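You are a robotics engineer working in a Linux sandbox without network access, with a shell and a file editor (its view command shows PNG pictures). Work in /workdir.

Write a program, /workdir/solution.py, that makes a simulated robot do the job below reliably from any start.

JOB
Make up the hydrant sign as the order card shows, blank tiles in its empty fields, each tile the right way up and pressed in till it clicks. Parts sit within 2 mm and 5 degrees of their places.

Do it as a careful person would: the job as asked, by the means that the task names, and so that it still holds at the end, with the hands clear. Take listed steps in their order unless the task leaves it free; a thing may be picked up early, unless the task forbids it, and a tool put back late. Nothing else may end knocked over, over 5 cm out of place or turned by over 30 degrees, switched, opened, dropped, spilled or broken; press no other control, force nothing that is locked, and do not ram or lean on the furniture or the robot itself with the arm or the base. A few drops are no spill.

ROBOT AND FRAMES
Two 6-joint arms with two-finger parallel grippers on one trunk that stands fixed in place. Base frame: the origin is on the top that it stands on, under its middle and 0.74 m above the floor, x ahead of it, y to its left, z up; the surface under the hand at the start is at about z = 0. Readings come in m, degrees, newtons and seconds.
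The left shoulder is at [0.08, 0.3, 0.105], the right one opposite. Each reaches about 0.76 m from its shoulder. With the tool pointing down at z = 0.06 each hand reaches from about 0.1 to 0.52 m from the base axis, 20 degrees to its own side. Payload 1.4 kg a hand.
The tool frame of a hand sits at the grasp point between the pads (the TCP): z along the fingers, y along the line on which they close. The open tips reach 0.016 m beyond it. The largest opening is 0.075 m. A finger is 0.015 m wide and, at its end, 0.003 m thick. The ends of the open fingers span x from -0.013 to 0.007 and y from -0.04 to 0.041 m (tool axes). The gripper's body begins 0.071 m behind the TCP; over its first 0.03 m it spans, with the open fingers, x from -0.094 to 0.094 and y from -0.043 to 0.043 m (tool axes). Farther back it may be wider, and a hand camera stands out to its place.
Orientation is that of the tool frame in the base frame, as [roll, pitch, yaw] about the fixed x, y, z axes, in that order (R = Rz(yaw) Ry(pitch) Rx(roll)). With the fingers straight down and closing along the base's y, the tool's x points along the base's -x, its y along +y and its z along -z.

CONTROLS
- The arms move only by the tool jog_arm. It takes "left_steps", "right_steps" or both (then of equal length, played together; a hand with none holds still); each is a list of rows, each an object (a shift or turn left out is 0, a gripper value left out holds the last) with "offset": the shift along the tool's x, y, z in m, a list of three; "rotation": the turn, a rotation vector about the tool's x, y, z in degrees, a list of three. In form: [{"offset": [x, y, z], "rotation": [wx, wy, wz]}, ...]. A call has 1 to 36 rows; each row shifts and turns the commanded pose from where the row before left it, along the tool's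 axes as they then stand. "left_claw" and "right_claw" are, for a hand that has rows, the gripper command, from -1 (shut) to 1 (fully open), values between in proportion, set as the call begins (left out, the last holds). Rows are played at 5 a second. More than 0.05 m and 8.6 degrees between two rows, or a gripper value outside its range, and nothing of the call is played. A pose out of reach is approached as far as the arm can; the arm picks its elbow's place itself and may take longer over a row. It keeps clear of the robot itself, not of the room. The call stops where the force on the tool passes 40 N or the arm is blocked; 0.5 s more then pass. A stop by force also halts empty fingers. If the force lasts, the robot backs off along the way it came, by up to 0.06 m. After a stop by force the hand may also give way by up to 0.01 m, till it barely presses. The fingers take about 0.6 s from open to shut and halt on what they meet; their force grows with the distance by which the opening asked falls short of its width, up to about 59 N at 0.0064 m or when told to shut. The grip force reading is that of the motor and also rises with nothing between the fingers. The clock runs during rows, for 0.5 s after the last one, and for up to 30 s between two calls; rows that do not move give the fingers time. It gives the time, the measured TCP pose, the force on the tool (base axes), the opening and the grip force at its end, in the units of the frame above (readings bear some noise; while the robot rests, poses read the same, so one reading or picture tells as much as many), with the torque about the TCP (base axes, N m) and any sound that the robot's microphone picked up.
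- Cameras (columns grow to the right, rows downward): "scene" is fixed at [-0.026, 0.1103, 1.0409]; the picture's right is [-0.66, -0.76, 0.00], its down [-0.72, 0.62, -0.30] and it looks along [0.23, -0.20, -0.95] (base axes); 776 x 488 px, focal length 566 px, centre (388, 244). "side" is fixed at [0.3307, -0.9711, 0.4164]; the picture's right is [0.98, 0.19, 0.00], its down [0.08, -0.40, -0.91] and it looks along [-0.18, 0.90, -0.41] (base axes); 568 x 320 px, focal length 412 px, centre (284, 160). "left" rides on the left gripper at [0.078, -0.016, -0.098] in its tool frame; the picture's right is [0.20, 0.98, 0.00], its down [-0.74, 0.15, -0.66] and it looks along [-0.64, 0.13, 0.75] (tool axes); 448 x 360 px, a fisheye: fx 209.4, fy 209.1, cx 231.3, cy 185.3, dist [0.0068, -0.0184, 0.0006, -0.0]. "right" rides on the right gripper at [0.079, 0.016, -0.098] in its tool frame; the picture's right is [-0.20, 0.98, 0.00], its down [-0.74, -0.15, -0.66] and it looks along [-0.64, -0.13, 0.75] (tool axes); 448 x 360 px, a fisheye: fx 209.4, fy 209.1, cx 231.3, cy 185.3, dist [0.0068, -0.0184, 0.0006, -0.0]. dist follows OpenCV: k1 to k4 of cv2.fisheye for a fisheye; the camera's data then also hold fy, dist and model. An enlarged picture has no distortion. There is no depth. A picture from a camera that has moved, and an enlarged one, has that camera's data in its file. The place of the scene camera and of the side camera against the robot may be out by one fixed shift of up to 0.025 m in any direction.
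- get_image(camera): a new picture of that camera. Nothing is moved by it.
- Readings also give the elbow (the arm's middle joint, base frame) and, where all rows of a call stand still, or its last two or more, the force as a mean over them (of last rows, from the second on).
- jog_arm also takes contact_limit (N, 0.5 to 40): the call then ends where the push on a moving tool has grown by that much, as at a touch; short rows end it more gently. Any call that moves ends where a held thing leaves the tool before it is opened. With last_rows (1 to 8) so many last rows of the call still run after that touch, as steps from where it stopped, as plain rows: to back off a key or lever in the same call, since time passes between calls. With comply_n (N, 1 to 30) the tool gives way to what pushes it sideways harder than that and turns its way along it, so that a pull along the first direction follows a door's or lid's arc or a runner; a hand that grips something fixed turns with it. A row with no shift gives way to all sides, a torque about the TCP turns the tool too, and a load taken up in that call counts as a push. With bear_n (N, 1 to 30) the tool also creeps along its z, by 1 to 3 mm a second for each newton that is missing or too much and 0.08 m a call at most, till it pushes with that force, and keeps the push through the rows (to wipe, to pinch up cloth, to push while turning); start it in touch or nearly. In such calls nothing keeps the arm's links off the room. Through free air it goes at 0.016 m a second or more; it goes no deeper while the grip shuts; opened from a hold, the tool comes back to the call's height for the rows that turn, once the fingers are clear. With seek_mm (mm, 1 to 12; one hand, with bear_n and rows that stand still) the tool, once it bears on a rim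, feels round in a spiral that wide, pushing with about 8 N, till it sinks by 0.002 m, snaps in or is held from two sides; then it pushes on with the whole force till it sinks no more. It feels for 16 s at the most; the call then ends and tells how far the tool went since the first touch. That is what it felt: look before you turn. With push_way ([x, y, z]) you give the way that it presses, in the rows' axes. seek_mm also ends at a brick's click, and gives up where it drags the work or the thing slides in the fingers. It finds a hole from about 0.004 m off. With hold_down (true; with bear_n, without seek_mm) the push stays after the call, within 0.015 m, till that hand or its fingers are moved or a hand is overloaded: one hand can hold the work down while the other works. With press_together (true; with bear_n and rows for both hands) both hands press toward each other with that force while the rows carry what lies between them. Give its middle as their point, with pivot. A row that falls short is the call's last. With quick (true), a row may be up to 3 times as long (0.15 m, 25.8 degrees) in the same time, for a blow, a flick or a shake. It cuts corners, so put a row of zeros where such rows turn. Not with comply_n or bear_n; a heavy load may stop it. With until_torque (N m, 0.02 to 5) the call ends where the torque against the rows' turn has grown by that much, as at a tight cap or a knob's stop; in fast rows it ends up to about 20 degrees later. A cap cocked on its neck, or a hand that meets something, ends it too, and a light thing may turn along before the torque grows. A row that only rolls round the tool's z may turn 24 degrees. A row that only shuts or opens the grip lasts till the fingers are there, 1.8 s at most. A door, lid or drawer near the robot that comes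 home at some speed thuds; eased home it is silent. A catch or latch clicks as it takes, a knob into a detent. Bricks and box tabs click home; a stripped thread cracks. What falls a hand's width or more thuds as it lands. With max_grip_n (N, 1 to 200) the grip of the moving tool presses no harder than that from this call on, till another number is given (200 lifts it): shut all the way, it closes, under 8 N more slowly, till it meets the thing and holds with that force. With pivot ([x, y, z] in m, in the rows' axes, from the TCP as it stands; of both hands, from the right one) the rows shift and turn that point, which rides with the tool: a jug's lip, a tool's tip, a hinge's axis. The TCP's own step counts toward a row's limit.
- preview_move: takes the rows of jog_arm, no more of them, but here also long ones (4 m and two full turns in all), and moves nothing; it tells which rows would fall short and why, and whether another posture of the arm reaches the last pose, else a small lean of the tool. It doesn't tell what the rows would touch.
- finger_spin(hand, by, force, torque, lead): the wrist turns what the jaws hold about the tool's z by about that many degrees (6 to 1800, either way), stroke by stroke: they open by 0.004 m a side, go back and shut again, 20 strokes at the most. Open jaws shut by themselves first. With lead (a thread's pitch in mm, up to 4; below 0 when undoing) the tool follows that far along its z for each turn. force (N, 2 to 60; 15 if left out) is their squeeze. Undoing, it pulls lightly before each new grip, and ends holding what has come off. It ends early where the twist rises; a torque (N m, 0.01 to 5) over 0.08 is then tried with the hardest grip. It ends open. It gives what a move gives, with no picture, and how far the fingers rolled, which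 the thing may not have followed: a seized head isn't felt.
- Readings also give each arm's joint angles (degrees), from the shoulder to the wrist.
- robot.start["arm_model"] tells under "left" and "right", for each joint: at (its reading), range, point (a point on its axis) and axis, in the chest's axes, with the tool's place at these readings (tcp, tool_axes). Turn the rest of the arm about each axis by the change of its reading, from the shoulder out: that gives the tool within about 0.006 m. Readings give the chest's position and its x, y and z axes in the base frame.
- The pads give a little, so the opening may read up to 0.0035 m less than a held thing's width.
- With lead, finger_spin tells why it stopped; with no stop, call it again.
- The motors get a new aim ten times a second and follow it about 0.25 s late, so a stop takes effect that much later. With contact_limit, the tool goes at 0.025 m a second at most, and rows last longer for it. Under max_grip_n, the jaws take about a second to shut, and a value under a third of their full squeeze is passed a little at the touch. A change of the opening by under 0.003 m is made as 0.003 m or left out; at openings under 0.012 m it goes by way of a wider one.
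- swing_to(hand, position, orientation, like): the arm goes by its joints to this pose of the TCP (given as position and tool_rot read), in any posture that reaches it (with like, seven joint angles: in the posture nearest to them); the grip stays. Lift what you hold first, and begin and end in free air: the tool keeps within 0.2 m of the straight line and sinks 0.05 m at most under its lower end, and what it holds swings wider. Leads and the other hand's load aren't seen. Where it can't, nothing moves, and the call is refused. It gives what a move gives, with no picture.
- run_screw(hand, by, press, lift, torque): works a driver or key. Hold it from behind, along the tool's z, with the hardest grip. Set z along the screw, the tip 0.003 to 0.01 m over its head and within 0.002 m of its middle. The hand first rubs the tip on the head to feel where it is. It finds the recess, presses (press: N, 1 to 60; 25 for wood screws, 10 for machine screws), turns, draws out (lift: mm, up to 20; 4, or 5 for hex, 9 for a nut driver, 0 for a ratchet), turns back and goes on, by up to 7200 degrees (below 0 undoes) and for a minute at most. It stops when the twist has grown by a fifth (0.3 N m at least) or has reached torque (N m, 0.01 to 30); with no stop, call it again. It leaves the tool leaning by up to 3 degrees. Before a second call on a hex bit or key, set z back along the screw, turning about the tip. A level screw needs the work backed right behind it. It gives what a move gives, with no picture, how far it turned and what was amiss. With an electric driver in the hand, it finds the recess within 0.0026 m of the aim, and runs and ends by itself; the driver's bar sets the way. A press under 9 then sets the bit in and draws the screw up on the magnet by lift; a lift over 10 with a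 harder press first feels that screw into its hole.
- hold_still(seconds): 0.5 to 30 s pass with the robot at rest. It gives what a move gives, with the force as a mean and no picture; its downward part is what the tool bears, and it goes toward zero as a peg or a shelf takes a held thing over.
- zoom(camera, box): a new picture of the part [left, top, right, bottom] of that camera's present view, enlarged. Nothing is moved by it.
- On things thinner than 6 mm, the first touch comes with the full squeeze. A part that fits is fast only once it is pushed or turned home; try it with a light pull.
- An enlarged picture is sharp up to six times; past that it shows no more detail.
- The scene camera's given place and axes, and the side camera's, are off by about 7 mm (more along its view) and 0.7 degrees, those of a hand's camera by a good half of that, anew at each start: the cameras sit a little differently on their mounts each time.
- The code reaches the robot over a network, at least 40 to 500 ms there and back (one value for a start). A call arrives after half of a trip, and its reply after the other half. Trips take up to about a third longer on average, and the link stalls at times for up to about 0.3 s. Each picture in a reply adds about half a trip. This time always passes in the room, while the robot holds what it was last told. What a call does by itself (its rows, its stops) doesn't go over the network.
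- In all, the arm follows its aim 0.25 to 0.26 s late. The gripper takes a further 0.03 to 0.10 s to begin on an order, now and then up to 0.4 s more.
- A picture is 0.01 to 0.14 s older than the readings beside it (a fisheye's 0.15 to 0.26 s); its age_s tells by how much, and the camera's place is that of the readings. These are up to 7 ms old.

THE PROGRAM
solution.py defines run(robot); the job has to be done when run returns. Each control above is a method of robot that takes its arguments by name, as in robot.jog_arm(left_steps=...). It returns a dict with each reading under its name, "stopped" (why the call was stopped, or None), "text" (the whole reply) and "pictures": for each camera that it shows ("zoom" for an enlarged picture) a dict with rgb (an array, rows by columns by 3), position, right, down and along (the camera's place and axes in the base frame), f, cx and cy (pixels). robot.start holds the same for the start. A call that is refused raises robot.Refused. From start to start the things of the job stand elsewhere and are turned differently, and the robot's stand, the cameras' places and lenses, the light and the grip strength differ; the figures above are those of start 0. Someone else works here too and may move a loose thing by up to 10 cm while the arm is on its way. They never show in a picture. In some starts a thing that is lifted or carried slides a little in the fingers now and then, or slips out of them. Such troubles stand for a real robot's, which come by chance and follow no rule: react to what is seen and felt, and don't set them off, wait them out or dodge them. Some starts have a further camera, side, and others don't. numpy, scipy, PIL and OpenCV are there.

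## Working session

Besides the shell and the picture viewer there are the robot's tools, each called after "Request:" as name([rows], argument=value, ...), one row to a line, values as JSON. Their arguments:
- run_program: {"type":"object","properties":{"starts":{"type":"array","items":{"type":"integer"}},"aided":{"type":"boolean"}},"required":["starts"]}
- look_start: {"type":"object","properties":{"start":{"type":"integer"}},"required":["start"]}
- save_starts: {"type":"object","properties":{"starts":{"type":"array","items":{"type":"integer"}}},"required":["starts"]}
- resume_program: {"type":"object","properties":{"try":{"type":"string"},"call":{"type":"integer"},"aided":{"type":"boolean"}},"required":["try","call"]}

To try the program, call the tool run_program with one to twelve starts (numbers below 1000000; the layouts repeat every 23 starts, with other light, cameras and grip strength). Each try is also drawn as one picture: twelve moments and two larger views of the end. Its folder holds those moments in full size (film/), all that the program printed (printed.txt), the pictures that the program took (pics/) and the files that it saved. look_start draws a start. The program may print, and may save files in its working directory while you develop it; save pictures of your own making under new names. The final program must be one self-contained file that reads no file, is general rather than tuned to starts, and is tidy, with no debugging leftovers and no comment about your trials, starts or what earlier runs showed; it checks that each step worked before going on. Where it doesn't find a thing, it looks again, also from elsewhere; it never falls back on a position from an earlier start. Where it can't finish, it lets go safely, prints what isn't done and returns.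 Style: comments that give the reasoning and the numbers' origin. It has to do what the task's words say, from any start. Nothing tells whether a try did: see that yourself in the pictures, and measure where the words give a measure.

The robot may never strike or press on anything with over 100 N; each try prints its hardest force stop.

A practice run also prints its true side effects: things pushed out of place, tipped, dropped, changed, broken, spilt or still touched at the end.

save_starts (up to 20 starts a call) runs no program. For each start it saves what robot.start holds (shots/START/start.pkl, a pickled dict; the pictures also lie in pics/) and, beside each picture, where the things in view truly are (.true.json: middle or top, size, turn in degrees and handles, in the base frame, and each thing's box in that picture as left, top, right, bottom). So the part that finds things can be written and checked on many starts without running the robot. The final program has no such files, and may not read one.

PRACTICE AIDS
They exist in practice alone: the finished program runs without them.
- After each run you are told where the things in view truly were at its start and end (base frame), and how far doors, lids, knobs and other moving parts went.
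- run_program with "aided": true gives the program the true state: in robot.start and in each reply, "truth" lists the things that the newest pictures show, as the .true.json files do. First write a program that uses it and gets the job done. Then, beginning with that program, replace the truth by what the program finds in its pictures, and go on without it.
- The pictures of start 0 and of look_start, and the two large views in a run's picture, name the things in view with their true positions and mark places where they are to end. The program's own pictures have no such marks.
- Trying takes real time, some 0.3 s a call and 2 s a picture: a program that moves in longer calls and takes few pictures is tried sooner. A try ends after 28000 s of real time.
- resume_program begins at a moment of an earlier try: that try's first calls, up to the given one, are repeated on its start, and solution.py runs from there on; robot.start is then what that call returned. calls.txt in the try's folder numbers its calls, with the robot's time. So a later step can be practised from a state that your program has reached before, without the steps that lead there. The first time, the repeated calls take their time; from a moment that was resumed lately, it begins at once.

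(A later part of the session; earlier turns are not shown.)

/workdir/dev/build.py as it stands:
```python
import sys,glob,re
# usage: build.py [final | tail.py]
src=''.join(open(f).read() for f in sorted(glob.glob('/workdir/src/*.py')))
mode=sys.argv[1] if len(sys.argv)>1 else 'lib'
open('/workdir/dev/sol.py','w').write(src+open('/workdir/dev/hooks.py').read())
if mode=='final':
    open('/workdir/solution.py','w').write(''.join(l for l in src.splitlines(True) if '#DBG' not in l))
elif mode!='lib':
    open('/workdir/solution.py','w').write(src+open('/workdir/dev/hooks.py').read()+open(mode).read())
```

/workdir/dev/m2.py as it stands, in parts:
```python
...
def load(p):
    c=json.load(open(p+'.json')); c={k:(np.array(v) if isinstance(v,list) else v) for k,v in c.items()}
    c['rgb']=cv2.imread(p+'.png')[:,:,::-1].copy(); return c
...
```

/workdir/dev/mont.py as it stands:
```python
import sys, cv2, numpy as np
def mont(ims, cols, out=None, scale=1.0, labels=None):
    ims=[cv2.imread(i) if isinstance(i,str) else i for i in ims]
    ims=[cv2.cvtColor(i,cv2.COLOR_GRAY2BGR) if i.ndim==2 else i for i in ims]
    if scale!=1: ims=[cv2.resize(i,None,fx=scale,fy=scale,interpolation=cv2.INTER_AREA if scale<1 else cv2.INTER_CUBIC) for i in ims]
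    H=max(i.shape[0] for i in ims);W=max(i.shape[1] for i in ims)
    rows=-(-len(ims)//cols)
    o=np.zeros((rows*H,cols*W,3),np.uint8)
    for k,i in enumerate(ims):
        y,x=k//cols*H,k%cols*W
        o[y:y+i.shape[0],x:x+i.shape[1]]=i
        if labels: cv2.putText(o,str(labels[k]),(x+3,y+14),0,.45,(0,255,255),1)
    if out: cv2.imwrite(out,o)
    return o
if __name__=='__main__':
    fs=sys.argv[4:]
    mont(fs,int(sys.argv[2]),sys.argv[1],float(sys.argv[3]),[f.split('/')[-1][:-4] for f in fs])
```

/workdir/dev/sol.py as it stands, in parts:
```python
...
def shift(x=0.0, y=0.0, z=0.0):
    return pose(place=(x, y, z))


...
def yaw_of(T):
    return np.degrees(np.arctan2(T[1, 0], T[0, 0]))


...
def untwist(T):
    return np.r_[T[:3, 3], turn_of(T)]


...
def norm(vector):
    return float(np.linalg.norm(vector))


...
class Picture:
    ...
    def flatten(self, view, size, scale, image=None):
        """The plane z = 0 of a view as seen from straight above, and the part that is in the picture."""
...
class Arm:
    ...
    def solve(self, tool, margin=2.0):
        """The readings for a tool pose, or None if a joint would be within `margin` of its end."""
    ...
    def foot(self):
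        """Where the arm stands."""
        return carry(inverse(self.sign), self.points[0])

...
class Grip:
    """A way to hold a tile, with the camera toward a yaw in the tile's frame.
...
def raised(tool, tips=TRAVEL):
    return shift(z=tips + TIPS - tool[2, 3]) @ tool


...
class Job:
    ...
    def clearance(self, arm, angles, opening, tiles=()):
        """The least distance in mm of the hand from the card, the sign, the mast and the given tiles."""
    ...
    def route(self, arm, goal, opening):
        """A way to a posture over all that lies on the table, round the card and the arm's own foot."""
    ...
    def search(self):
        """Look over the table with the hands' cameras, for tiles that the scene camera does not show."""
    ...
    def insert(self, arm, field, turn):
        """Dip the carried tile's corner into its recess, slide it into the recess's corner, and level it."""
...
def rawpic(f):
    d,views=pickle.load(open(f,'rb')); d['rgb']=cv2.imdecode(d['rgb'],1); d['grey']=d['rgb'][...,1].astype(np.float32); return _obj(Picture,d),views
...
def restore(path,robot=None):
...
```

```bash
cd /workdir && sed -n 1,100p src/40_job.py; cat dev/rep.py; cat dev/x6.py; ls runs | tail; nproc
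```

```text
# ---------------------------------------------------------------------------
# The job
# ---------------------------------------------------------------------------
FOLDED = np.array([0.0, 0.0, 100.0, 80.0, 90.0, 0.0])  # hand down, 0.25 m from the shoulder and 0.15 m up
PARKED = np.array([-120.0, 10.0, 95.0, 75.0, 90.0, 0.0])  # outward and back, clear of the scene camera's sight


def pointing_down(x, y, tips, yaw):
    """The tool with its fingertips at a height and its camera toward a yaw."""
    return level(x, y, tips + TIPS, yaw) @ POINT_DOWN


FINGER_GAP = 5.5
BACK = 3.5
ELBOW_ROOM = 210.0
SAME_INK = 0.13
ON_TABLE = np.array([10, 10, 3, 0.1, 0.1, 10])


class Grip:
    """A way to hold a tile, with the camera toward a yaw in the tile's frame.

    Close to the robot's body the hand has to come askew, and leaning away from its camera's side.
    """

    def __init__(self, size, yaw, skew=0, lean=0):
        self.yaw, self.plain = yaw, yaw % 180 == 0 and skew == lean == 0
        self.width = size[0] if yaw % 180 else size[1]
        # The fingers are 15 mm wide; askew, they meet the tile with their edges.
        self.widest = (self.width + 15 * abs(np.sin(np.radians(skew)))) / np.cos(np.radians(skew))
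        self.opening = self.widest + 2 * FINGER_GAP
        hand = shift(z=abs(lean) / 20) @ pose(turn_by((0, -lean, 0))) @ pointing_down(0, 0, 0, 0)
        self.tool = level(0, 0, GRIP - THICK, yaw + skew) @ hand
        self.squared = level(0, 0, GRIP - THICK, yaw) @ hand  # when the fingers have turned the tile


def grips_for(size):
    """All grips, the plainest first. Askew, the fingers would miss the ends of a long tile."""
    return [Grip(size, yaw, skew, lean) for skew in (0, 15, -15, 28, -28, 40, -40) for lean in (0, -22, 22)
            for yaw in (0, 180, 90, 270) if abs(skew) <= 25 * (size[1] / size[0]) ** (1 if yaw % 180 else -1)]


def raised(tool, tips=TRAVEL):
    return shift(z=tips + TIPS - tool[2, 3]) @ tool


def seat(field):
    """The pose of a field's tile when it is home."""
    return shift(*FIELDS[field][:2], PROUD)


def touching(field, other):
    """Whether only a rib lies between two fields."""
    return 0 <= other < len(FIELDS) and 0 <= field < len(FIELDS) and norm(np.subtract(FIELDS[field][:2], FIELDS[other][:2])) < 30


def tipped(field, way, back, depth, share=1.0):
    """A tile with its corner toward `way` lowest, `back` short of the recess's corner and `depth` in it."""
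    x, y, size = FIELDS[field]
    corner = np.r_[way * size / 2, -THICK]
    slopes = np.degrees(2.2 / np.array(size)) * way * share
    tilt = turn_by((-slopes[1], slopes[0], 0))
    return pose(tilt, np.r_[(x, y) + corner[:2] - way * back, -depth] - tilt @ corner)


def pointing_at(place, target):
    """The tool at a place with its fingers toward a target and its camera above them."""
    way = np.subtract(target, place)
    return (level(*place, np.degrees(np.arctan2(way[1], way[0])) + 180) @ POINT_DOWN
            @ pose(turn_by((0, -np.degrees(np.arccos(-way[2] / norm(way))), 0))))


def rectangle_distance(points, size):
    """How far points lie outside a rectangle round the origin; negative inside."""
    beyond = np.abs(points[..., :2]) - np.array(size) / 2
    return np.linalg.norm(np.maximum(beyond, 0), axis=-1) + np.minimum(beyond.max(-1), 0)


class Job:
    def __init__(self, robot):
        self.robot = robot
        self.arms = [Arm(robot, name) for name in ("left", "right")]
        self.working = None  # the arm that is out of its parking place
        self.scene = self.scene_view = self.card = self.order = None
        self.loose = []  # the tiles on the table
        self.filled = set()  # the fields that hold their tile
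        self.carried = None  # the tile in the working hand, its pose in the tool's frame, and the grip's yaw
        self.reached = {}  # which arm gets to which field with which grip
        self.failed = []  # the grips that did not work out

    # -- keeping clear --
    def clearance(self, arm, angles, opening, tiles=()):
        """The least distance in mm of the hand from the card, the sign, the mast and the given tiles."""
        tool = arm.tool(angles)
        body = [(x, y, z) for x in (-94, 0) for y in (-52, 0, 52) for z in (-75, -115)]
        camera = [(x, y, z) for x in (70, 98) for y in (-30, 30) for z in (-85, -120)]
        points = carry(tool, np.r_[finger_points(opening, -1), finger_points(opening, 1), body, camera])
        wrist = carry(inverse(arm.sign), arm.chain(angles + arm.offsets)[2][3:])
import sys,re
def nums(l): return [[float(v) for v in x.split()] for x in re.findall(r'\[([-\d. e+]+)\]',l)]
f1=lambda v:' '.join('%.1f'%x for x in v)
for d in sys.argv[1:]:
    print('==',d); line=''; near=0
    for l in open(d+'/out.txt'):
        n=l[1:].split()[0] if l.startswith('[') else ''
        if 'PLAN' in l:
            if line: print(line)
            m=re.search(r'PLAN (\w)\w+ \((\d+).*?\] (\d+) ',l); g=l.strip().rsplit('] ',1)[-1]; near=0
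            v=nums(l); line=f"{n} {m[1]}{m[2]} g{m[3]}"+(f" {g}" if g.startswith('(') else f" ({v[0][0]:.0f},{v[0][1]:.0f})->({v[-1][0]:.0f},{v[-1][1]:.0f}) [{f1(v[1])}]")
        elif ' near ' in l: near+=1; off=nums(l)[-1]
        elif ' held ' in l and near: line+=f" n{near} z{nums(l)[0][2]:.1f}"; near=0; hov=0
        elif ' hover ' in l: hov+=1
        elif ' flat ' in l: line+=f" |h{hov} {f1(nums(l)[0][:5])}"; hov=0
        elif ' touch ' in l: line+=f" t{nums(l)[0][2]:.1f}"
        elif 'refused' in l: line+=' refused'
        elif 'left the tool' in l: line+=' DROP'
        elif 'TROUBLE' in l: line+=f" !{n}"+l.split('TROUBLE')[1].rstrip()
        elif re.search(r'FILLED|Error|loose|real ',l): print(line) if line else 0; line=''; print(l.strip()[:60])
    if line: print(line)
def main(robot):
    job,m=restore('/workdir/runs/015_start3/c0131_set.pkl',robot)
    arm=job.arms[1]; field=8; x,y,size=FIELDS[field]
    def aim(tips,f=0):
        T=pointing_down(x,y,tips,0); q=arm.reach(T); return q+arm.leaning(q,np.array([0,0,-f]),carry(T,(0,0,TIPS)))
    def look(name):
        picture,angles,world=arm.look(arm.NEAR_BOX)
        hidden=picture.cover(arm.fingers()+[(world@seat(8),box_corners((31,44)))],4)
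        w,ag=fit_edges(picture,world,sign_edges(job.filled),(14,8,4,2,2),np.array([10,10,10,1,1,1]),hidden)
        v,ag2=fit_edges(picture,w@seat(8),tile_edges(size,False),(6,3,2),np.array([.2,.2,3,.2,.2,.2]),picture.cover(arm.fingers(),6))
        overlay(name,picture,(v,tile_edges(size,False)))
        dbg(name,ag,'tips',carry(shift(-x,-y)@inverse(arm.mount@w),(0,0,TIPS)),'tile',ag2,untwist(shift(-x,-y)@inverse(w)@v),'F',arm.force(),arm.reply['text'][arm.reply['text'].find('chest axes')+60:].replace('\n',' | '))
    arm.wait(3,0); look('closed')
    arm.play([aim(t) for t in (20,15,12,10,8,7)]); look('near')
    for f in (4,8,12,16,20,24,28,32,36):
        arm.play([aim(5,f)]*3); look('press%d'%f)
    arm.play([aim(t,f) for t,f in ((5,15),(5,0),(15,0),(25,0),(25,0))],60); look('up')
def run(robot): harness(robot,main)
014_start3
015_start3
016_start3
017_start0
017_start1
017_start3
017_start5
018_start0
019_start0
019_start1
2
```

```bash
cd /workdir && python3 dev/rep.py runs/019_start0 runs/019_start1 | cut -c1-260
```

```text
== runs/019_start0
[69 86s] loose 17 [[(9, 0), (9, 180), (10, 0), (10, 180), (1
69 r25 g180 (2, 180) n1 z-9.4 |h1 0.3 -0.0 1.9 0.4 0.2 t1.0
95 r25 g0 (0, 0)
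101 r25 g180 (0, 180) n1 z-10.8 |h1 -0.6 0.2 0.1 -0.1 0.9 t1.0
126 r50 g180 (4, 180) n1 z-11.4 |h1 -0.5 0.3 -0.2 -0.1 0.4 t1.0
150 r25 g0 (3, 0) n1 z-11.8 |h1 -0.9 0.2 -0.0 -0.0 -0.2 t1.1
174 r25 g0 (1, 0) n1 z-10.9 |h1 0.3 0.1 1.0 0.0 0.4 t1.1
200 r12 g180 (7, 180) n1 z-11.4 |h1 -0.9 0.0 0.0 0.3 0.3 t1.3
224 r25 g180 (8, 180) n1 z-12.1 |h1 -1.2 0.2 -0.3 0.4 -0.5 t1.3
249 r12 g180 (11, 0) refused
250 r25 g0 (-199,-13)->(-209,-6) [0.0 0.0 15.0]
270 r25 g0 (6, 0) n3 z-11.8 |h1 -0.5 0.3 -0.5 0.1 0.7 t1.4
299 r12 g270 (101,-200)->(-26,-204) [-0.0 -0.0 -90.0] refused
300 r12 g90 (101,-200)->(-26,-204) [-17.3 17.3 88.8] refused
301 r12 g90 (101,-200)->(-26,-204) [0.0 0.0 90.0] refused
302 r12 g90 (101,-200)->(-26,-204) [0.0 0.0 105.0] refused
303 r12 g270 (101,-200)->(-26,-204) [0.0 0.0 -75.0] refused
304 r12 g180 (101,-200)->(-26,-204) [-34.4 0.0 176.7] refused
305 r12 g180 (101,-200)->(-26,-204) [34.4 -0.0 176.7] refused
306 r12 g90 (101,-200)->(-26,-204) [-20.1 15.4 103.5] refused
307 r12 g270 (101,-200)->(-26,-204) [-0.0 -0.0 -105.0] refused
308 r12 g90 (101,-200)->(-26,-204) [-14.4 18.8 74.0] refused
309 r12 g90 (101,-200)->(-26,-204) [0.0 0.0 75.0] refused
310 r12 g270 (101,-200)->(-26,-204) [20.1 15.4 -103.5] refused
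311 r12 g90 (101,-200)->(-26,-204) [0.0 0.0 118.0] refused
312 r12 g270 (101,-200)->(-26,-204) [0.0 0.0 -62.0] !312 no clear way for the right arm
325 l12 g180 (-431,32)->(-229,-27) [0.0 0.0 180.0] n1 z-11.7
343 l12 g0 (101,-200)->(-26,-204) [0.0 22.0 0.0] !351 the left arm was stopped short of its aim
364 l25 g0 (-342,-32)->(-248,-127) [0.0 0.0 0.0] n1 z-9.4
382 l12 g90 (101,-200)->(-26,-204) [-14.4 18.8 74.0] !398 the left arm was stopped short of its aim
411 l12 g90 (101,-200)->(-26,-204) [-11.9 19.8 61.2] !424 the left arm was stopped short of its aim
437 l12 g90 (101,-200)->(-26,-204) [-9.6 20.6 49.4] !450 the left arm was stopped short of its aim
463 r25 g180 (5, 180) n7 z-11.6 |h1 -0.4 0.2 -0.3 0.1 1.2 t1.3
500 r12 g180 (15, 180) n1 z-11.6 |h1 -0.8 0.1 -0.2 0.4 0.7 t1.1
524 r25 g270 (-180,83)->(-190,14) [17.3 17.3 -88.8]
540 r25 g0 (16, 0) n3 z-11.2 |h1 -1.1 0.4 -0.1 0.1 -0.2 t0.9
569 r25 g0 (-282,-68)->(-248,-107) [0.0 22.0 0.0]
585 r25 g0 (14, 0) n1 z-12.6 |h1 -0.2 0.4 -0.2 -0.1 0.6 t0.9
609 r25 g0 (13, 0) n1 z-10.7 |h1 -0.5 0.3 0.4 0.6 0.9 t1.1
634 r12 g270 (101,-200)->(-26,-204) [0.0 0.0 -62.0] !634 no clear way for the right arm
647 r12 g270 (101,-200)->(-26,-204) [0.0 0.0 -62.0] !648 no clear way for the right arm
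661 r12 g270 (101,-200)->(-26,-204) [0.0 0.0 -62.0] !662 no clear way for the right arm
[666 1001s] FILLED 13
[666 1001s] real 840.01 cpu 56.63
== runs/019_start1
[76 103s] loose 18 [[(14, 180)], [(11, 0), (11, 180)], [(2, 
76 r12 g180 (11, 0) refused
78 r25 g0 (1, 0) n1 z-10.6 |h1 0.8 0.9 2.3 0.3 -0.6 t2.3 !108 a tile does not snap in
120 r50 g180 (4, 180) n1 z-11.7 |h1 7.1 22.6 4.1 4.0 -0.8 |h1 -0.4 -0.2 -0.0 0.3 0.4 t1.4
151 r12 g0 (7, 0) n1 z-11.8 |h2 -0.8 -0.0 -0.3 0.1 0.5 t1.5
179 r25 g180 (1, 0) n9 z-11.3 |h1 10.7 40.7 4.6 8.3 -1.0 |h4 -1.7 -15.2 10.1 -2.2 1.6 !223 a tile has shifted in the fingers
243 r25 g180 (1, 0) n3 z-10.8 |h1 13.7 40.0 5.0 8.0 -1.8 |h3 -3.0 -12.2 10.9 -1.6 1.7 |h1 14.9 28.6 2.8 5.3 -2.4 |h3 8.3 -15.0 2.9 -2.5 -1.0 !285 a tile does not go into its recess
305 r25 g180 (1, 0) n1 z-10.1 |h1 1.9 -1.5 2.3 -0.8 0.1 |h2 1.3 -0.3 1.3 -0.1 0.3 t1.5
338 r25 g0 (8, 180) n1 z-9.8 |h1 -0.4 0.3 1.7 0.1 -1.1 t1.5
362 r25 g180 (0, 0) n1 z-12.1 |h1 1.4 0.4 -0.8 -0.3 -0.4 t1.4
388 r25 g180 (6, 180) n3 z-11.3 |h1 7.0 24.7 12.9 5.5 -1.4 |h1 7.6 -14.2 12.0 -2.6 -0.9 |h2 4.9 25.1 11.7 5.5 -0.8 |h1 12.0 -26.9 9.3 -5.5 -1.9 !423 a tile does not go into its recess
442 r12 g0 (15, 0) n1 z-9.8 |h1 -0.5 0.2 1.7 -0.3 0.1 t1.6
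467 r25 g180 (14, 180) n3 z-11.9 |h1 -0.4 0.5 -0.1 -0.5 0.7 t1.5
495 r25 g0 (16, 0) n1 z-10.1 |h1 -1.8 0.5 1.7 -0.5 -0.2 |h1 -1.6 -0.4 1.4 -0.1 -0.3 |h1 -1.5 0.3 1.5 -0.3 -0.0 |h1 -1.6 -0.4 1.5 0.2 0.1 !523 a tile does not go into its recess
542 r25 g0 (16, 0) n1 z-12.2 |h1 -1.5 0.5 1.6 -0.6 -0.1 t1.6
568 r25 g0 (13, 0) n3 z-11.2 |h1 1.4 10.1 2.8 1.8 -0.2 |h1 -0.5 -0.2 0.3 -0.3 1.0 t1.5
600 r25 g180 (6, 180) n1 z-12.0 |h1 12.3 20.6 12.2 4.4 -2.1 |h1 26.4 -14.4 8.2 -2.6 -5.3 |h1 10.1 20.8 11.3 4.8 -2.0 |h1 24.8 -26.8 7.3 -5.9 -5.0 !628 a tile does not go into its recess
647 r25 g180 (6, 180) n1 z-11.2 |h1 2.3 19.8 8.8 3.9 0.5 |h1 17.3 -15.5 9.5 -2.9 -3.2 |h2 12.2 15.6 9.7 3.1 -2.4 |h1 0.8 -14.8 9.1 -3.0 0.7 !678 a tile does not go into its recess
697 r25 g180 (6, 180) n3 z-11.9 |h1 2.2 25.2 9.4 5.2 0.2 |h1 2.2 -11.9 8.8 -2.3 0.2 |h1 7.9 22.7 8.2 4.3 -0.9 |h1 1.9 -13.1 8.6 -2.7 0.1 !730 a tile does not go into its recess
[734 1320s] FILLED 9
[734 1320s] real 1168.06 cpu 57.95
```

```bash
cd /workdir && ls dev; ls runs/018_start0 | head; tail -n 60 runs/018_start0/out.txt | cut -c1-240
```

```text
__pycache__
a1.py
a2.py
a3.py
build.py
crop.py
dist.py
dry.py
ed.py
est.py
est2.py
fit.py
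flat.py
hold.py
hooks.py
kin.py
lib.py
ls.py
m1.py
m2.py
mont.py
rep.py
rnd.py
sol.py
t1.py
t2.py
tips.py
x1.py
x2.py
x3.py
x4.py
x5.py
x6.py
x7.py
xall.py
xc.py
calls.txt
film
film.png
log.pkl
out.txt
p_50_-15_-105.pkl
p_50_-15_-120.pkl
p_50_-15_-15.pkl
p_50_-15_-30.pkl
p_50_-15_-45.pkl
[1 1s] {'stopped': None, 'text': "right hand would fall short: row 10, 11, 12, 13, 14, 15, 16, 17, 18, 19, 20, 21, 22, 23, 24, 25, 26, 27 (row 10: the arm would meet the robot's body; short by 0.004 m and 0.0 degrees; no clear posture reach
[1 1s] real 31.84 cpu 4.31
```

```bash
cd /workdir && cat dev/x7.py dev/dist.py dev/dry.py; ls runs/018_start0 | wc -l; cat runs/018_start0/printed.txt | head -30
```

```text
def main(robot):
    job=Job(robot); arm=job.arms[1]; arm.swing(FOLDED)
    foot=arm.foot(); first=True
    for az in (5,50):
      for tilt in (0,-15,-30,15):
        line=[]
        for spin in range(-120,121,15):
            def tool(d,z=4.9): return level(*(foot[:2]+d*np.array([np.cos(np.radians(az)),np.sin(np.radians(az))])),z,az+180+spin)@pose(turn_by((0,tilt,0)))@shift(z=TIPS)@POINT_DOWN
            ds=[d for d in range(200,55,-5) if d<=150 or d==200]; ok=[]
            for d in ds:
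                q=arm.solve(tool(d),1)
                if q is not None: ok.append((d,q))
            if not ok: line.append('  -'); continue
            path=list(np.linspace(arm.aim,ok[0][1],9))+[q for _,q in ok[1:]]
            rows=[]
            for a,b in zip(path,path[1:]):
                s=untwist(inverse(arm.chain(a)[0])@arm.chain(b)[0]); rows.append({'offset':(s[:3]/1000).tolist(),'rotation':s[3:].tolist()})
            r=robot.robot.preview_move(right_steps=rows)
            if first: dbg({k:v for k,v in r.items() if k!='pictures'}); first=False
            keep(f'p_{az}_{tilt}_{spin}',(r['text'],[d for d,_ in ok],[q for _,q in ok]))
def run(robot): harness(robot,main)
import json,glob,numpy as np,pickle
for s in range(23):
    th={}
    for f in glob.glob(f'shots/{s}/pics/*.true.json'):
        for t in json.load(open(f))['things']:
            th[(t['name'],tuple(t['centre']))]=t
    st=pickle.load(open(f'shots/{s}/start.pkl','rb'))
    out=[]
    for (n,c),t in th.items():
        if 'tile' in n:
            d=[np.hypot(c[0]-.06,c[1]-y) for y in (.3,-.3)]
            if min(d)<.15:
                k=int(np.argmin(d)); az=np.degrees(np.arctan2(c[1]-(.3,-.3)[k],c[0]-.06))
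                out.append(f"{'LR'[k]} d{1000*min(d):.0f}/{1000*max(d):.0f} az{az:.0f} rel{(t['yaw']-az)%180:.0f} w{t['size'][0]*1000:.0f}")
    print(s,sum('tile' in n for n,c in th),out)
print(st['arm_model']['left'])
from sol import *
import sys,time
def dry(job):
    n=0;t0=time.time();sw=0;log=[]
    while len(job.filled)<17:
        m=job.plan()
        if m is None: log.append('NONE'+str(job.open_fields())); break
        arm,tile,grip,goal=m; yaw=grip.yaw
        sw+=job.working is not arm; job.working=arm
        if isinstance(goal,tuple): job.filled.add(goal[0]); job.loose.remove(tile); log.append(f'{arm.name[0]}{goal[0]}')
        else: log.append(f'{arm.name[0]}[{tile.place[0,3]:.0f},{tile.place[1,3]:.0f}>{goal[0,3]:.0f},{goal[1,3]:.0f} g{yaw}]'); tile.place=goal
        n+=1
        if n>40: break
    print(' '.join(log),'switches',sw,'cpu',round(time.time()-t0,1))
for f in sys.argv[1:]:
    job,_=restore(f)
    job.__dict__.update(reached={},failed=[],carried=None)
    for t in job.loose: t.rise=0; t.place[2,3]=TABLE+THICK
    dry(job)
    if len(job.filled)<17:
        for t in job.loose:
            print(t.size,untwist(t.place),job.fields_for(t),[(a.name,round(norm((t.place[:3,3]-a.foot())[:2])),sum(job.can_grip(a,t,t.place,g,-1) for g in grips_for(t.size))) for a in job.arms])
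        print([(a.name,f,y) for a in job.arms for f in job.open_fields() for y in (0,180) if job.can_set(a,f,y)])
140
```

```bash
cd /workdir && python3 dev/dist.py; cat > dev/env.py <<'E'
import pickle,re,numpy as np,os
np.set_printoptions(suppress=True,precision=0,linewidth=200)
for az in (5,50):
  print('az',az,' '.join('%4d'%s for s in range(-120,121,15)))
  for tilt in (15,0,-15,-30):
    line=[]
    for spin in range(-120,121,15):
        f=f'runs/018_start0/p_{az}_{tilt}_{spin}.pkl'
        if not os.path.exists(f): line.append('   -'); continue
        text,ds,qs=pickle.load(open(f,'rb'))
        m=re.search(r'fall short: row (\d+)',text)
        if not m: line.append('%3d*'%ds[-1])
        else:
            k=int(m[1])-9
            line.append('%4d'%ds[k] if k>=0 else '   x')
    print('%4d'%tilt,' '.join(line))
text,ds,qs=pickle.load(open('runs/018_start0/p_5_0_0.pkl','rb'));print(text,ds,np.array(qs))
E
python3 dev/env.py
```

```text
0 16 ['R d97/524 az54 rel11 w12']
1 16 ['R d92/596 az7 rel150 w12']
2 16 ['R d112/603 az4 rel10 w12']
3 16 ['L d118/578 az-16 rel107 w25', 'R d145/494 az52 rel142 w12', 'L d143/520 az-40 rel166 w25']
4 16 []
5 16 ['R d143/551 az27 rel141 w12', 'L d115/525 az-45 rel122 w25']
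6 16 ['R d101/554 az32 rel88 w25', 'L d116/560 az-25 rel109 w12']
7 16 ['R d141/542 az31 rel76 w25', 'R d134/616 az-0 rel74 w25', 'L d133/524 az-40 rel145 w25']
8 16 []
9 16 ['L d123/548 az-30 rel120 w25', 'R d150/487 az54 rel109 w12']
10 16 ['L d145/507 az-45 rel167 w25']
11 16 ['L d104/524 az-50 rel140 w25']
12 16 []
13 16 ['R d83/549 az42 rel27 w12']
14 16 ['L d98/674 az46 rel14 w12']
15 16 []
16 16 ['L d92/625 az11 rel177 w12']
17 16 ['R d112/508 az58 rel7 w25', 'R d140/556 az25 rel52 w25', 'L d142/666 az22 rel148 w12', 'R d145/691 az-33 rel127 w12']
18 16 ['R d130/560 az24 rel63 w25', 'L d130/595 az-8 rel116 w25', 'L d114/527 az-44 rel100 w25']
19 16 ['R d90/590 az11 rel169 w12']
20 16 ['L d110/521 az-50 rel166 w25', 'L d144/620 az1 rel85 w25']
21 16 ['L d114/594 az-9 rel119 w12', 'R d129/471 az90 rel46 w12', 'L d129/503 az-53 rel173 w25']
22 16 ['R d141/726 az-61 rel16 w25', 'R d105/618 az-5 rel109 w12']
{'at': [0.42, 25.31, 0.0, 75.98, 79.6, 89.73, 0.51], 'range': [[-148.0, 173.0], [-88.0, 118.0], [0.0, 0.0], [2.0, 175.0], [-88.0, 88.0], [2.0, 178.0], [-118.0, 118.0]], 'point': [[0.06, 0.3, -0.0409], [0.08, 0.2998, 0.0], [0.08, 0.2998, 0.0], [0.1929, 0.299, 0.2387], [0.4448, 0.2971, 0.2496], [0.4832, 0.2969, 0.175], [0.4432, 0.297, 0.1403]], 'axis': [[0.0, 0.0, -1.0], [0.0074, 1.0, 0.0], [0.0, 0.0, 0.0], [0.0074, 1.0, 0.0], [0.0074, 1.0, 0.0], [0.9999, -0.0074, -0.0154], [0.0155, 0.0046, 0.9999]], 'slides': [False, False, False, False, False, False, False], 'tcp': [0.3971, 0.2963, 0.01], 'tool_axes': [[-0.9999, -0.0014, 0.0155], [-0.0015, 1.0, -0.0046], [-0.0155, -0.0046, -0.9999]]}
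az 5 -120 -105  -90  -75  -60  -45  -30  -15    0   15   30   45   60   75   90  105  120
  15    -  135  130  135  135  120  120  200  200  200  200  120  130  130  130  135    -
   0  150  135  130  130  120  100  100  135  200  200  200  125  115  125  130  135  150
 -15  145  130  125  115   90   70   80  105  130  135  135  120  100  115  120  135  200
 -30  145  125  110   85   70  60*   70   80   95  100  100  105  105   95  115  135  200
az 50 -120 -105  -90  -75  -60  -45  -30  -15    0   15   30   45   60   75   90  105  120
  15    -  145  145  135  135  120  120  200  200  200  200  145  140  140  145  145    -
   0  145  145  130  130  120  100  100  135  200  200  200  140  140  140  200  200  200
 -15  145  135  125  110   90   70   80  105  130  135  135  130  140  145  150  200    x
 -30  140  125  110   85   65  60*   70   80   95  100  115  125  135  145  200  200    x
right hand would fall short: row 9, 10, 11, 12, 13, 14, 15, 16, 17, 18, 19, 20, 21, 22, 23, 24, 25, 26, 27 (row 9: the arm would meet the robot's body; short by 0.014 m and 0.0 degrees; no clear posture reaches the last pose from here) [200, 150, 145, 140, 135, 130, 125, 120, 115, 110, 105, 100, 95, 90, 85, 80, 75, 70, 65, 60] [[  5.  -1. 130.  51.  90.   0.]
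 [  5. -12. 140.  52.  90.   0.]
 [  5. -14. 141.  53.  90.   0.]
 [  5. -15. 142.  53.  90.   0.]
 [  5. -16. 143.  54.  90.   0.]
 [  5. -17. 144.  54.  90.   0.]
 [  5. -19. 144.  54.  90.   0.]
 [  5. -20. 145.  55.  90.   0.]
 [  5. -21. 146.  55.  90.   0.]
 [  5. -23. 147.  56.  90.   0.]
 [  5. -24. 148.  57.  90.   0.]
 [  5. -26. 148.  57.  90.   0.]
 [  5. -27. 149.  58.  90.   0.]
 [  5. -29. 150.  59.  90.   0.]
 [  5. -30. 151.  60.  90.   0.]
 [  5. -32. 151.  60.  90.   0.]
 [  5. -33. 152.  61.  90.   0.]
 [  5. -35. 152.  62.  90.   0.]
 [  5. -36. 153.  63.  90.   0.]
 [  5. -38. 154.  64.  90.   0.]]
```

```bash
cd /workdir && python3 dev/build.py lib; ls runs/019_start0/c*; cat > dev/t3.py <<'E'
from sol import *
job,_=restore('runs/019_start0/c0634_trouble.pkl')
arm=job.arms[1]
t=min(job.loose,key=lambda t:norm(t.place[:2,3]-(101,-200)))
print(untwist(t.place),arm.foot(),arm.aim,arm.offsets,untwist(arm.sign))
az=np.degrees(np.arctan2(*(t.place[:2,3]-arm.foot()[:2])[::-1])); print(az,norm(t.place[:2,3]-arm.foot()[:2]))
for skew in (0,15,-15,28,-28,40,-40):
  for lean in (0,22):
    for yaw in (0,180,90,270):
        g=Grip(t.size,yaw,skew,lean)
        spin=(yaw_of(t.place)+yaw+skew-az)%360-180
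        if not -80<spin<20: continue
        qs=[arm.solve(s,3) for s in (t.place@g.tool,raised(t.place@g.tool))]
        try: r=len(job.route(arm,qs[1],None)) if qs[1] is not None else None
        except Trouble as e: r=str(e)
        print(yaw,skew,lean,round(spin),qs,[None if q is None else round(job.clearance(arm,q,g.opening)) for q in qs],r)
E
python3 dev/t3.py; head -30 runs/019_start0/calls.txt
```

```text
runs/019_start0/c0069_prep.pkl
runs/019_start0/c0095_set1.pkl
runs/019_start0/c0126_set2.pkl
runs/019_start0/c0150_set3.pkl
runs/019_start0/c0174_set4.pkl
runs/019_start0/c0200_set5.pkl
runs/019_start0/c0224_set6.pkl
runs/019_start0/c0249_set7.pkl
runs/019_start0/c0299_set8.pkl
runs/019_start0/c0312_trouble.pkl
runs/019_start0/c0351_trouble.pkl
runs/019_start0/c0398_trouble.pkl
runs/019_start0/c0424_trouble.pkl
runs/019_start0/c0450_trouble.pkl
runs/019_start0/c0500_set9.pkl
runs/019_start0/c0524_set10.pkl
runs/019_start0/c0569_set11.pkl
runs/019_start0/c0609_set12.pkl
runs/019_start0/c0634_set13.pkl
runs/019_start0/c0634_trouble.pkl
runs/019_start0/c0648_trouble.pkl
runs/019_start0/c0662_trouble.pkl
runs/019_start0/calls.txt
[ 100.69 -200.18   -7.3    -0.     -0.    154.9 ] [ 178.23 -260.36   47.98] [ 51.62  14.39 103.24  62.9   89.96 -37.93] [ 0.   -0.17  0.12 -0.39 -0.31 -0.89] [ 319.31 -120.35   16.22    0.      0.    -89.67]
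142.18363584275232 98.14923811257204
180 0 0 13 [array([ 56.45, -26.19, 148.87,  57.77,  90.3 ,  -7.89]), array([ 56.45, -28.91, 140.77,  68.58,  90.3 ,  -7.89])] [33, 53] 12
90 0 0 -77 [array([ 30.83, -33.91, 152.34,  62.01,  90.3 ,  56.49]), array([ 30.83, -35.9 , 143.81,  72.54,  90.3 ,  56.49])] [33, 62] 23
180 0 22 13 [array([ 59.22,   1.42, 136.91,  64.  ,  92.55,  -4.69]), array([ 59.22,  -3.55, 131.21,  74.67,  92.55,  -4.69])] [4, 35] 11
90 0 22 -77 [array([ 11.46, -10.02, 146.77,  61.74,  77.51,  35.08]), array([ 11.46, -15.23, 140.28,  73.44,  77.51,  35.08])] [-5, 35] 19
90 15 0 -62 [array([ 34.35, -31.16, 151.2 ,  60.39,  90.3 ,  45.01]), array([ 34.35, -33.44, 142.82,  71.06,  90.3 ,  45.01])] [33, 63] 21
90 15 22 -62 [array([ 19.55,  -5.79, 143.44,  62.2 ,  79.73,  28.4 ]), array([ 19.55, -10.96, 137.26,  73.55,  79.73,  28.4 ])] [-5, 35] 18
180 -15 0 -2 [array([ 51.82, -25.98, 148.76,  57.66,  90.3 ,   2.48]), array([ 51.82, -28.71, 140.68,  68.48,  90.3 ,   2.48])] [27, 50] 13
180 -15 22 -2 [array([ 51.32,   1.72, 136.62,  64.1 ,  89.89,   1.9 ]), array([ 51.32,  -3.24, 130.93,  74.74,  89.89,   1.9 ])] [-5, 35] 12
90 28 0 -49 [array([ 37.8 , -29.23, 150.34,  59.33,  90.3 ,  35.46]), array([ 37.8 , -31.69, 142.07,  70.07,  90.3 ,  35.46])] [33, 63] 19
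90 28 22 -49 [array([ 26.49,  -2.94, 140.99,  62.75,  81.8 ,  22.62]), array([ 26.49,  -8.05, 135.  ,  73.85,  81.8 ,  22.62])] [-5, 35] 16
180 -28 0 -15 [array([ 47.81, -26.29, 148.92,  57.81,  90.3 ,  11.47]), array([ 47.81, -28.99, 140.81,  68.62,  90.3 ,  11.47])] [24, 49] 15
180 -28 22 -15 [array([ 44.47,   1.29, 137.05,  63.95,  87.6 ,   7.61]), array([ 44.47,  -3.69, 131.33,  74.64,  87.6 ,   7.61])] [-5, 35] 13
90 40 0 -37 [array([ 41.21, -27.84, 149.69,  58.6 ,  90.3 ,  26.87]), array([ 41.21, -30.42, 141.49,  69.37,  90.3 ,  26.87])] [33, 62] 17
90 40 22 -37 [array([ 32.86,  -0.93, 139.16,  63.27,  83.79,  17.31]), array([ 32.86,  -5.98, 133.3 ,  74.18,  83.79,  17.31])] [-5, 35] 15
180 -40 0 -27 [array([ 44.17, -26.97, 149.26,  58.15,  90.3 ,  19.83]), array([ 44.17, -29.63, 141.12,  68.95,  90.3 ,  19.83])] [25, 51] 16
180 -40 22 -27 [array([ 38.15,   0.31, 137.99,  63.64,  85.5 ,  12.89]), array([ 38.15,  -4.7 , 132.21,  74.42,  85.5 ,  12.89])] [-5, 35] 14
1 1.1 s swing_to
2 2.8 s swing_to
3 4.3 s swing_to
4 5.6 s swing_to
5 7.2 s swing_to
6 8.7 s swing_to
7 8.9 s get_image
8 9.2 s zoom
9 9.6 s zoom
10 15.5 s jog_arm
11 18.8 s jog_arm
12 19.7 s swing_to
13 20.6 s jog_arm
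14 20.7 s zoom
15 24.1 s jog_arm
16 25.0 s swing_to
17 25.9 s jog_arm
18 26.1 s zoom
19 29.1 s jog_arm
20 30.0 s swing_to
21 30.9 s jog_arm
22 31.1 s zoom
23 35.8 s jog_arm
24 36.7 s swing_to
25 37.6 s jog_arm
26 37.7 s zoom
27 40.9 s jog_arm
28 41.8 s swing_to
29 43.7 s swing_to
30 45.2 s swing_to
```

```bash
cd /workdir && cat dev/flat.py; ls view | head -30; ls runs/019_start1 | grep -c survey; python3 - <<'E'
import pickle
log=pickle.load(open('runs/019_start1/log.pkl','rb'))
import collections
print(collections.Counter(l[1] for l in log))
print(log[20][3].keys())
E
ls runs/019_start1/pics | wc -l; ls runs/019_start1/pics | head
```

```text
from sol import *
import sys,glob
from mont import mont
d=sys.argv[1]; job,_=restore(glob.glob(d+'/c*prep.pkl')[0]); ims=[];lab=[]
for f in sorted(glob.glob(d+'/r*_survey.pkl')):
    p,_=rawpic(f); im,ins=p.flatten(job.scene_view@shift(z=7),(260,200),2,p.rgb[...,::-1].copy())
    if ins.mean()>.9: ims.append(im); lab.append(f[-16:-11])
mont(ims[:6],3,'view/a.png',1,lab)
a.png
b.png
dist.png
near.pkl
sc0.png
sc1.png
sc2.png
sc3.png
128
Counter({'jog_arm': 372, 'zoom': 248, 'swing_to': 89, 'preview_move': 24, 'get_image': 1})
dict_keys(['stopped', 'time_s', 'left_position', 'left_tool_rot', 'left_wrist_force', 'left_mean force', 'left_torque', 'left_width', 'left_grip_force', 'left_joint angles', 'left_elbow', 'right_position', 'right_tool_rot', 'right_wrist_force', 'right_mean force', 'right_torque', 'right_width', 'right_grip_force', 'right_joint angles', 'right_elbow', "left joints allow a turn about the tool's z of", 'chest position', 'chest axes'])
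506
000_left.json
000_left.png
000_right.json
000_right.png
000_scene.json
000_scene.png
000_side.json
000_side.png
008_scene.json
008_scene.png
```

```bash
cd /workdir && python3 - <<'E'
import sys; sys.path.insert(0,'dev')
from sol import *
import glob
from mont import mont
d='runs/019_start1'; job,_=restore(glob.glob(d+'/c*prep.pkl')[0]); ims=[];lab=[]
for f in sorted(glob.glob(d+'/r*_survey.pkl')):
    p,_=rawpic(f); im,ins=p.flatten(job.scene_view@shift(z=7),(300,220),1.7,p.rgb[...,::-1].copy())
    if ins.mean()>.8: ims.append(im); lab.append(f[-16:-11])
print(len(ims))
mont(ims[::max(1,len(ims)//6)][:6],3,'view/a.png',1,lab)
E
```

```text
8
```

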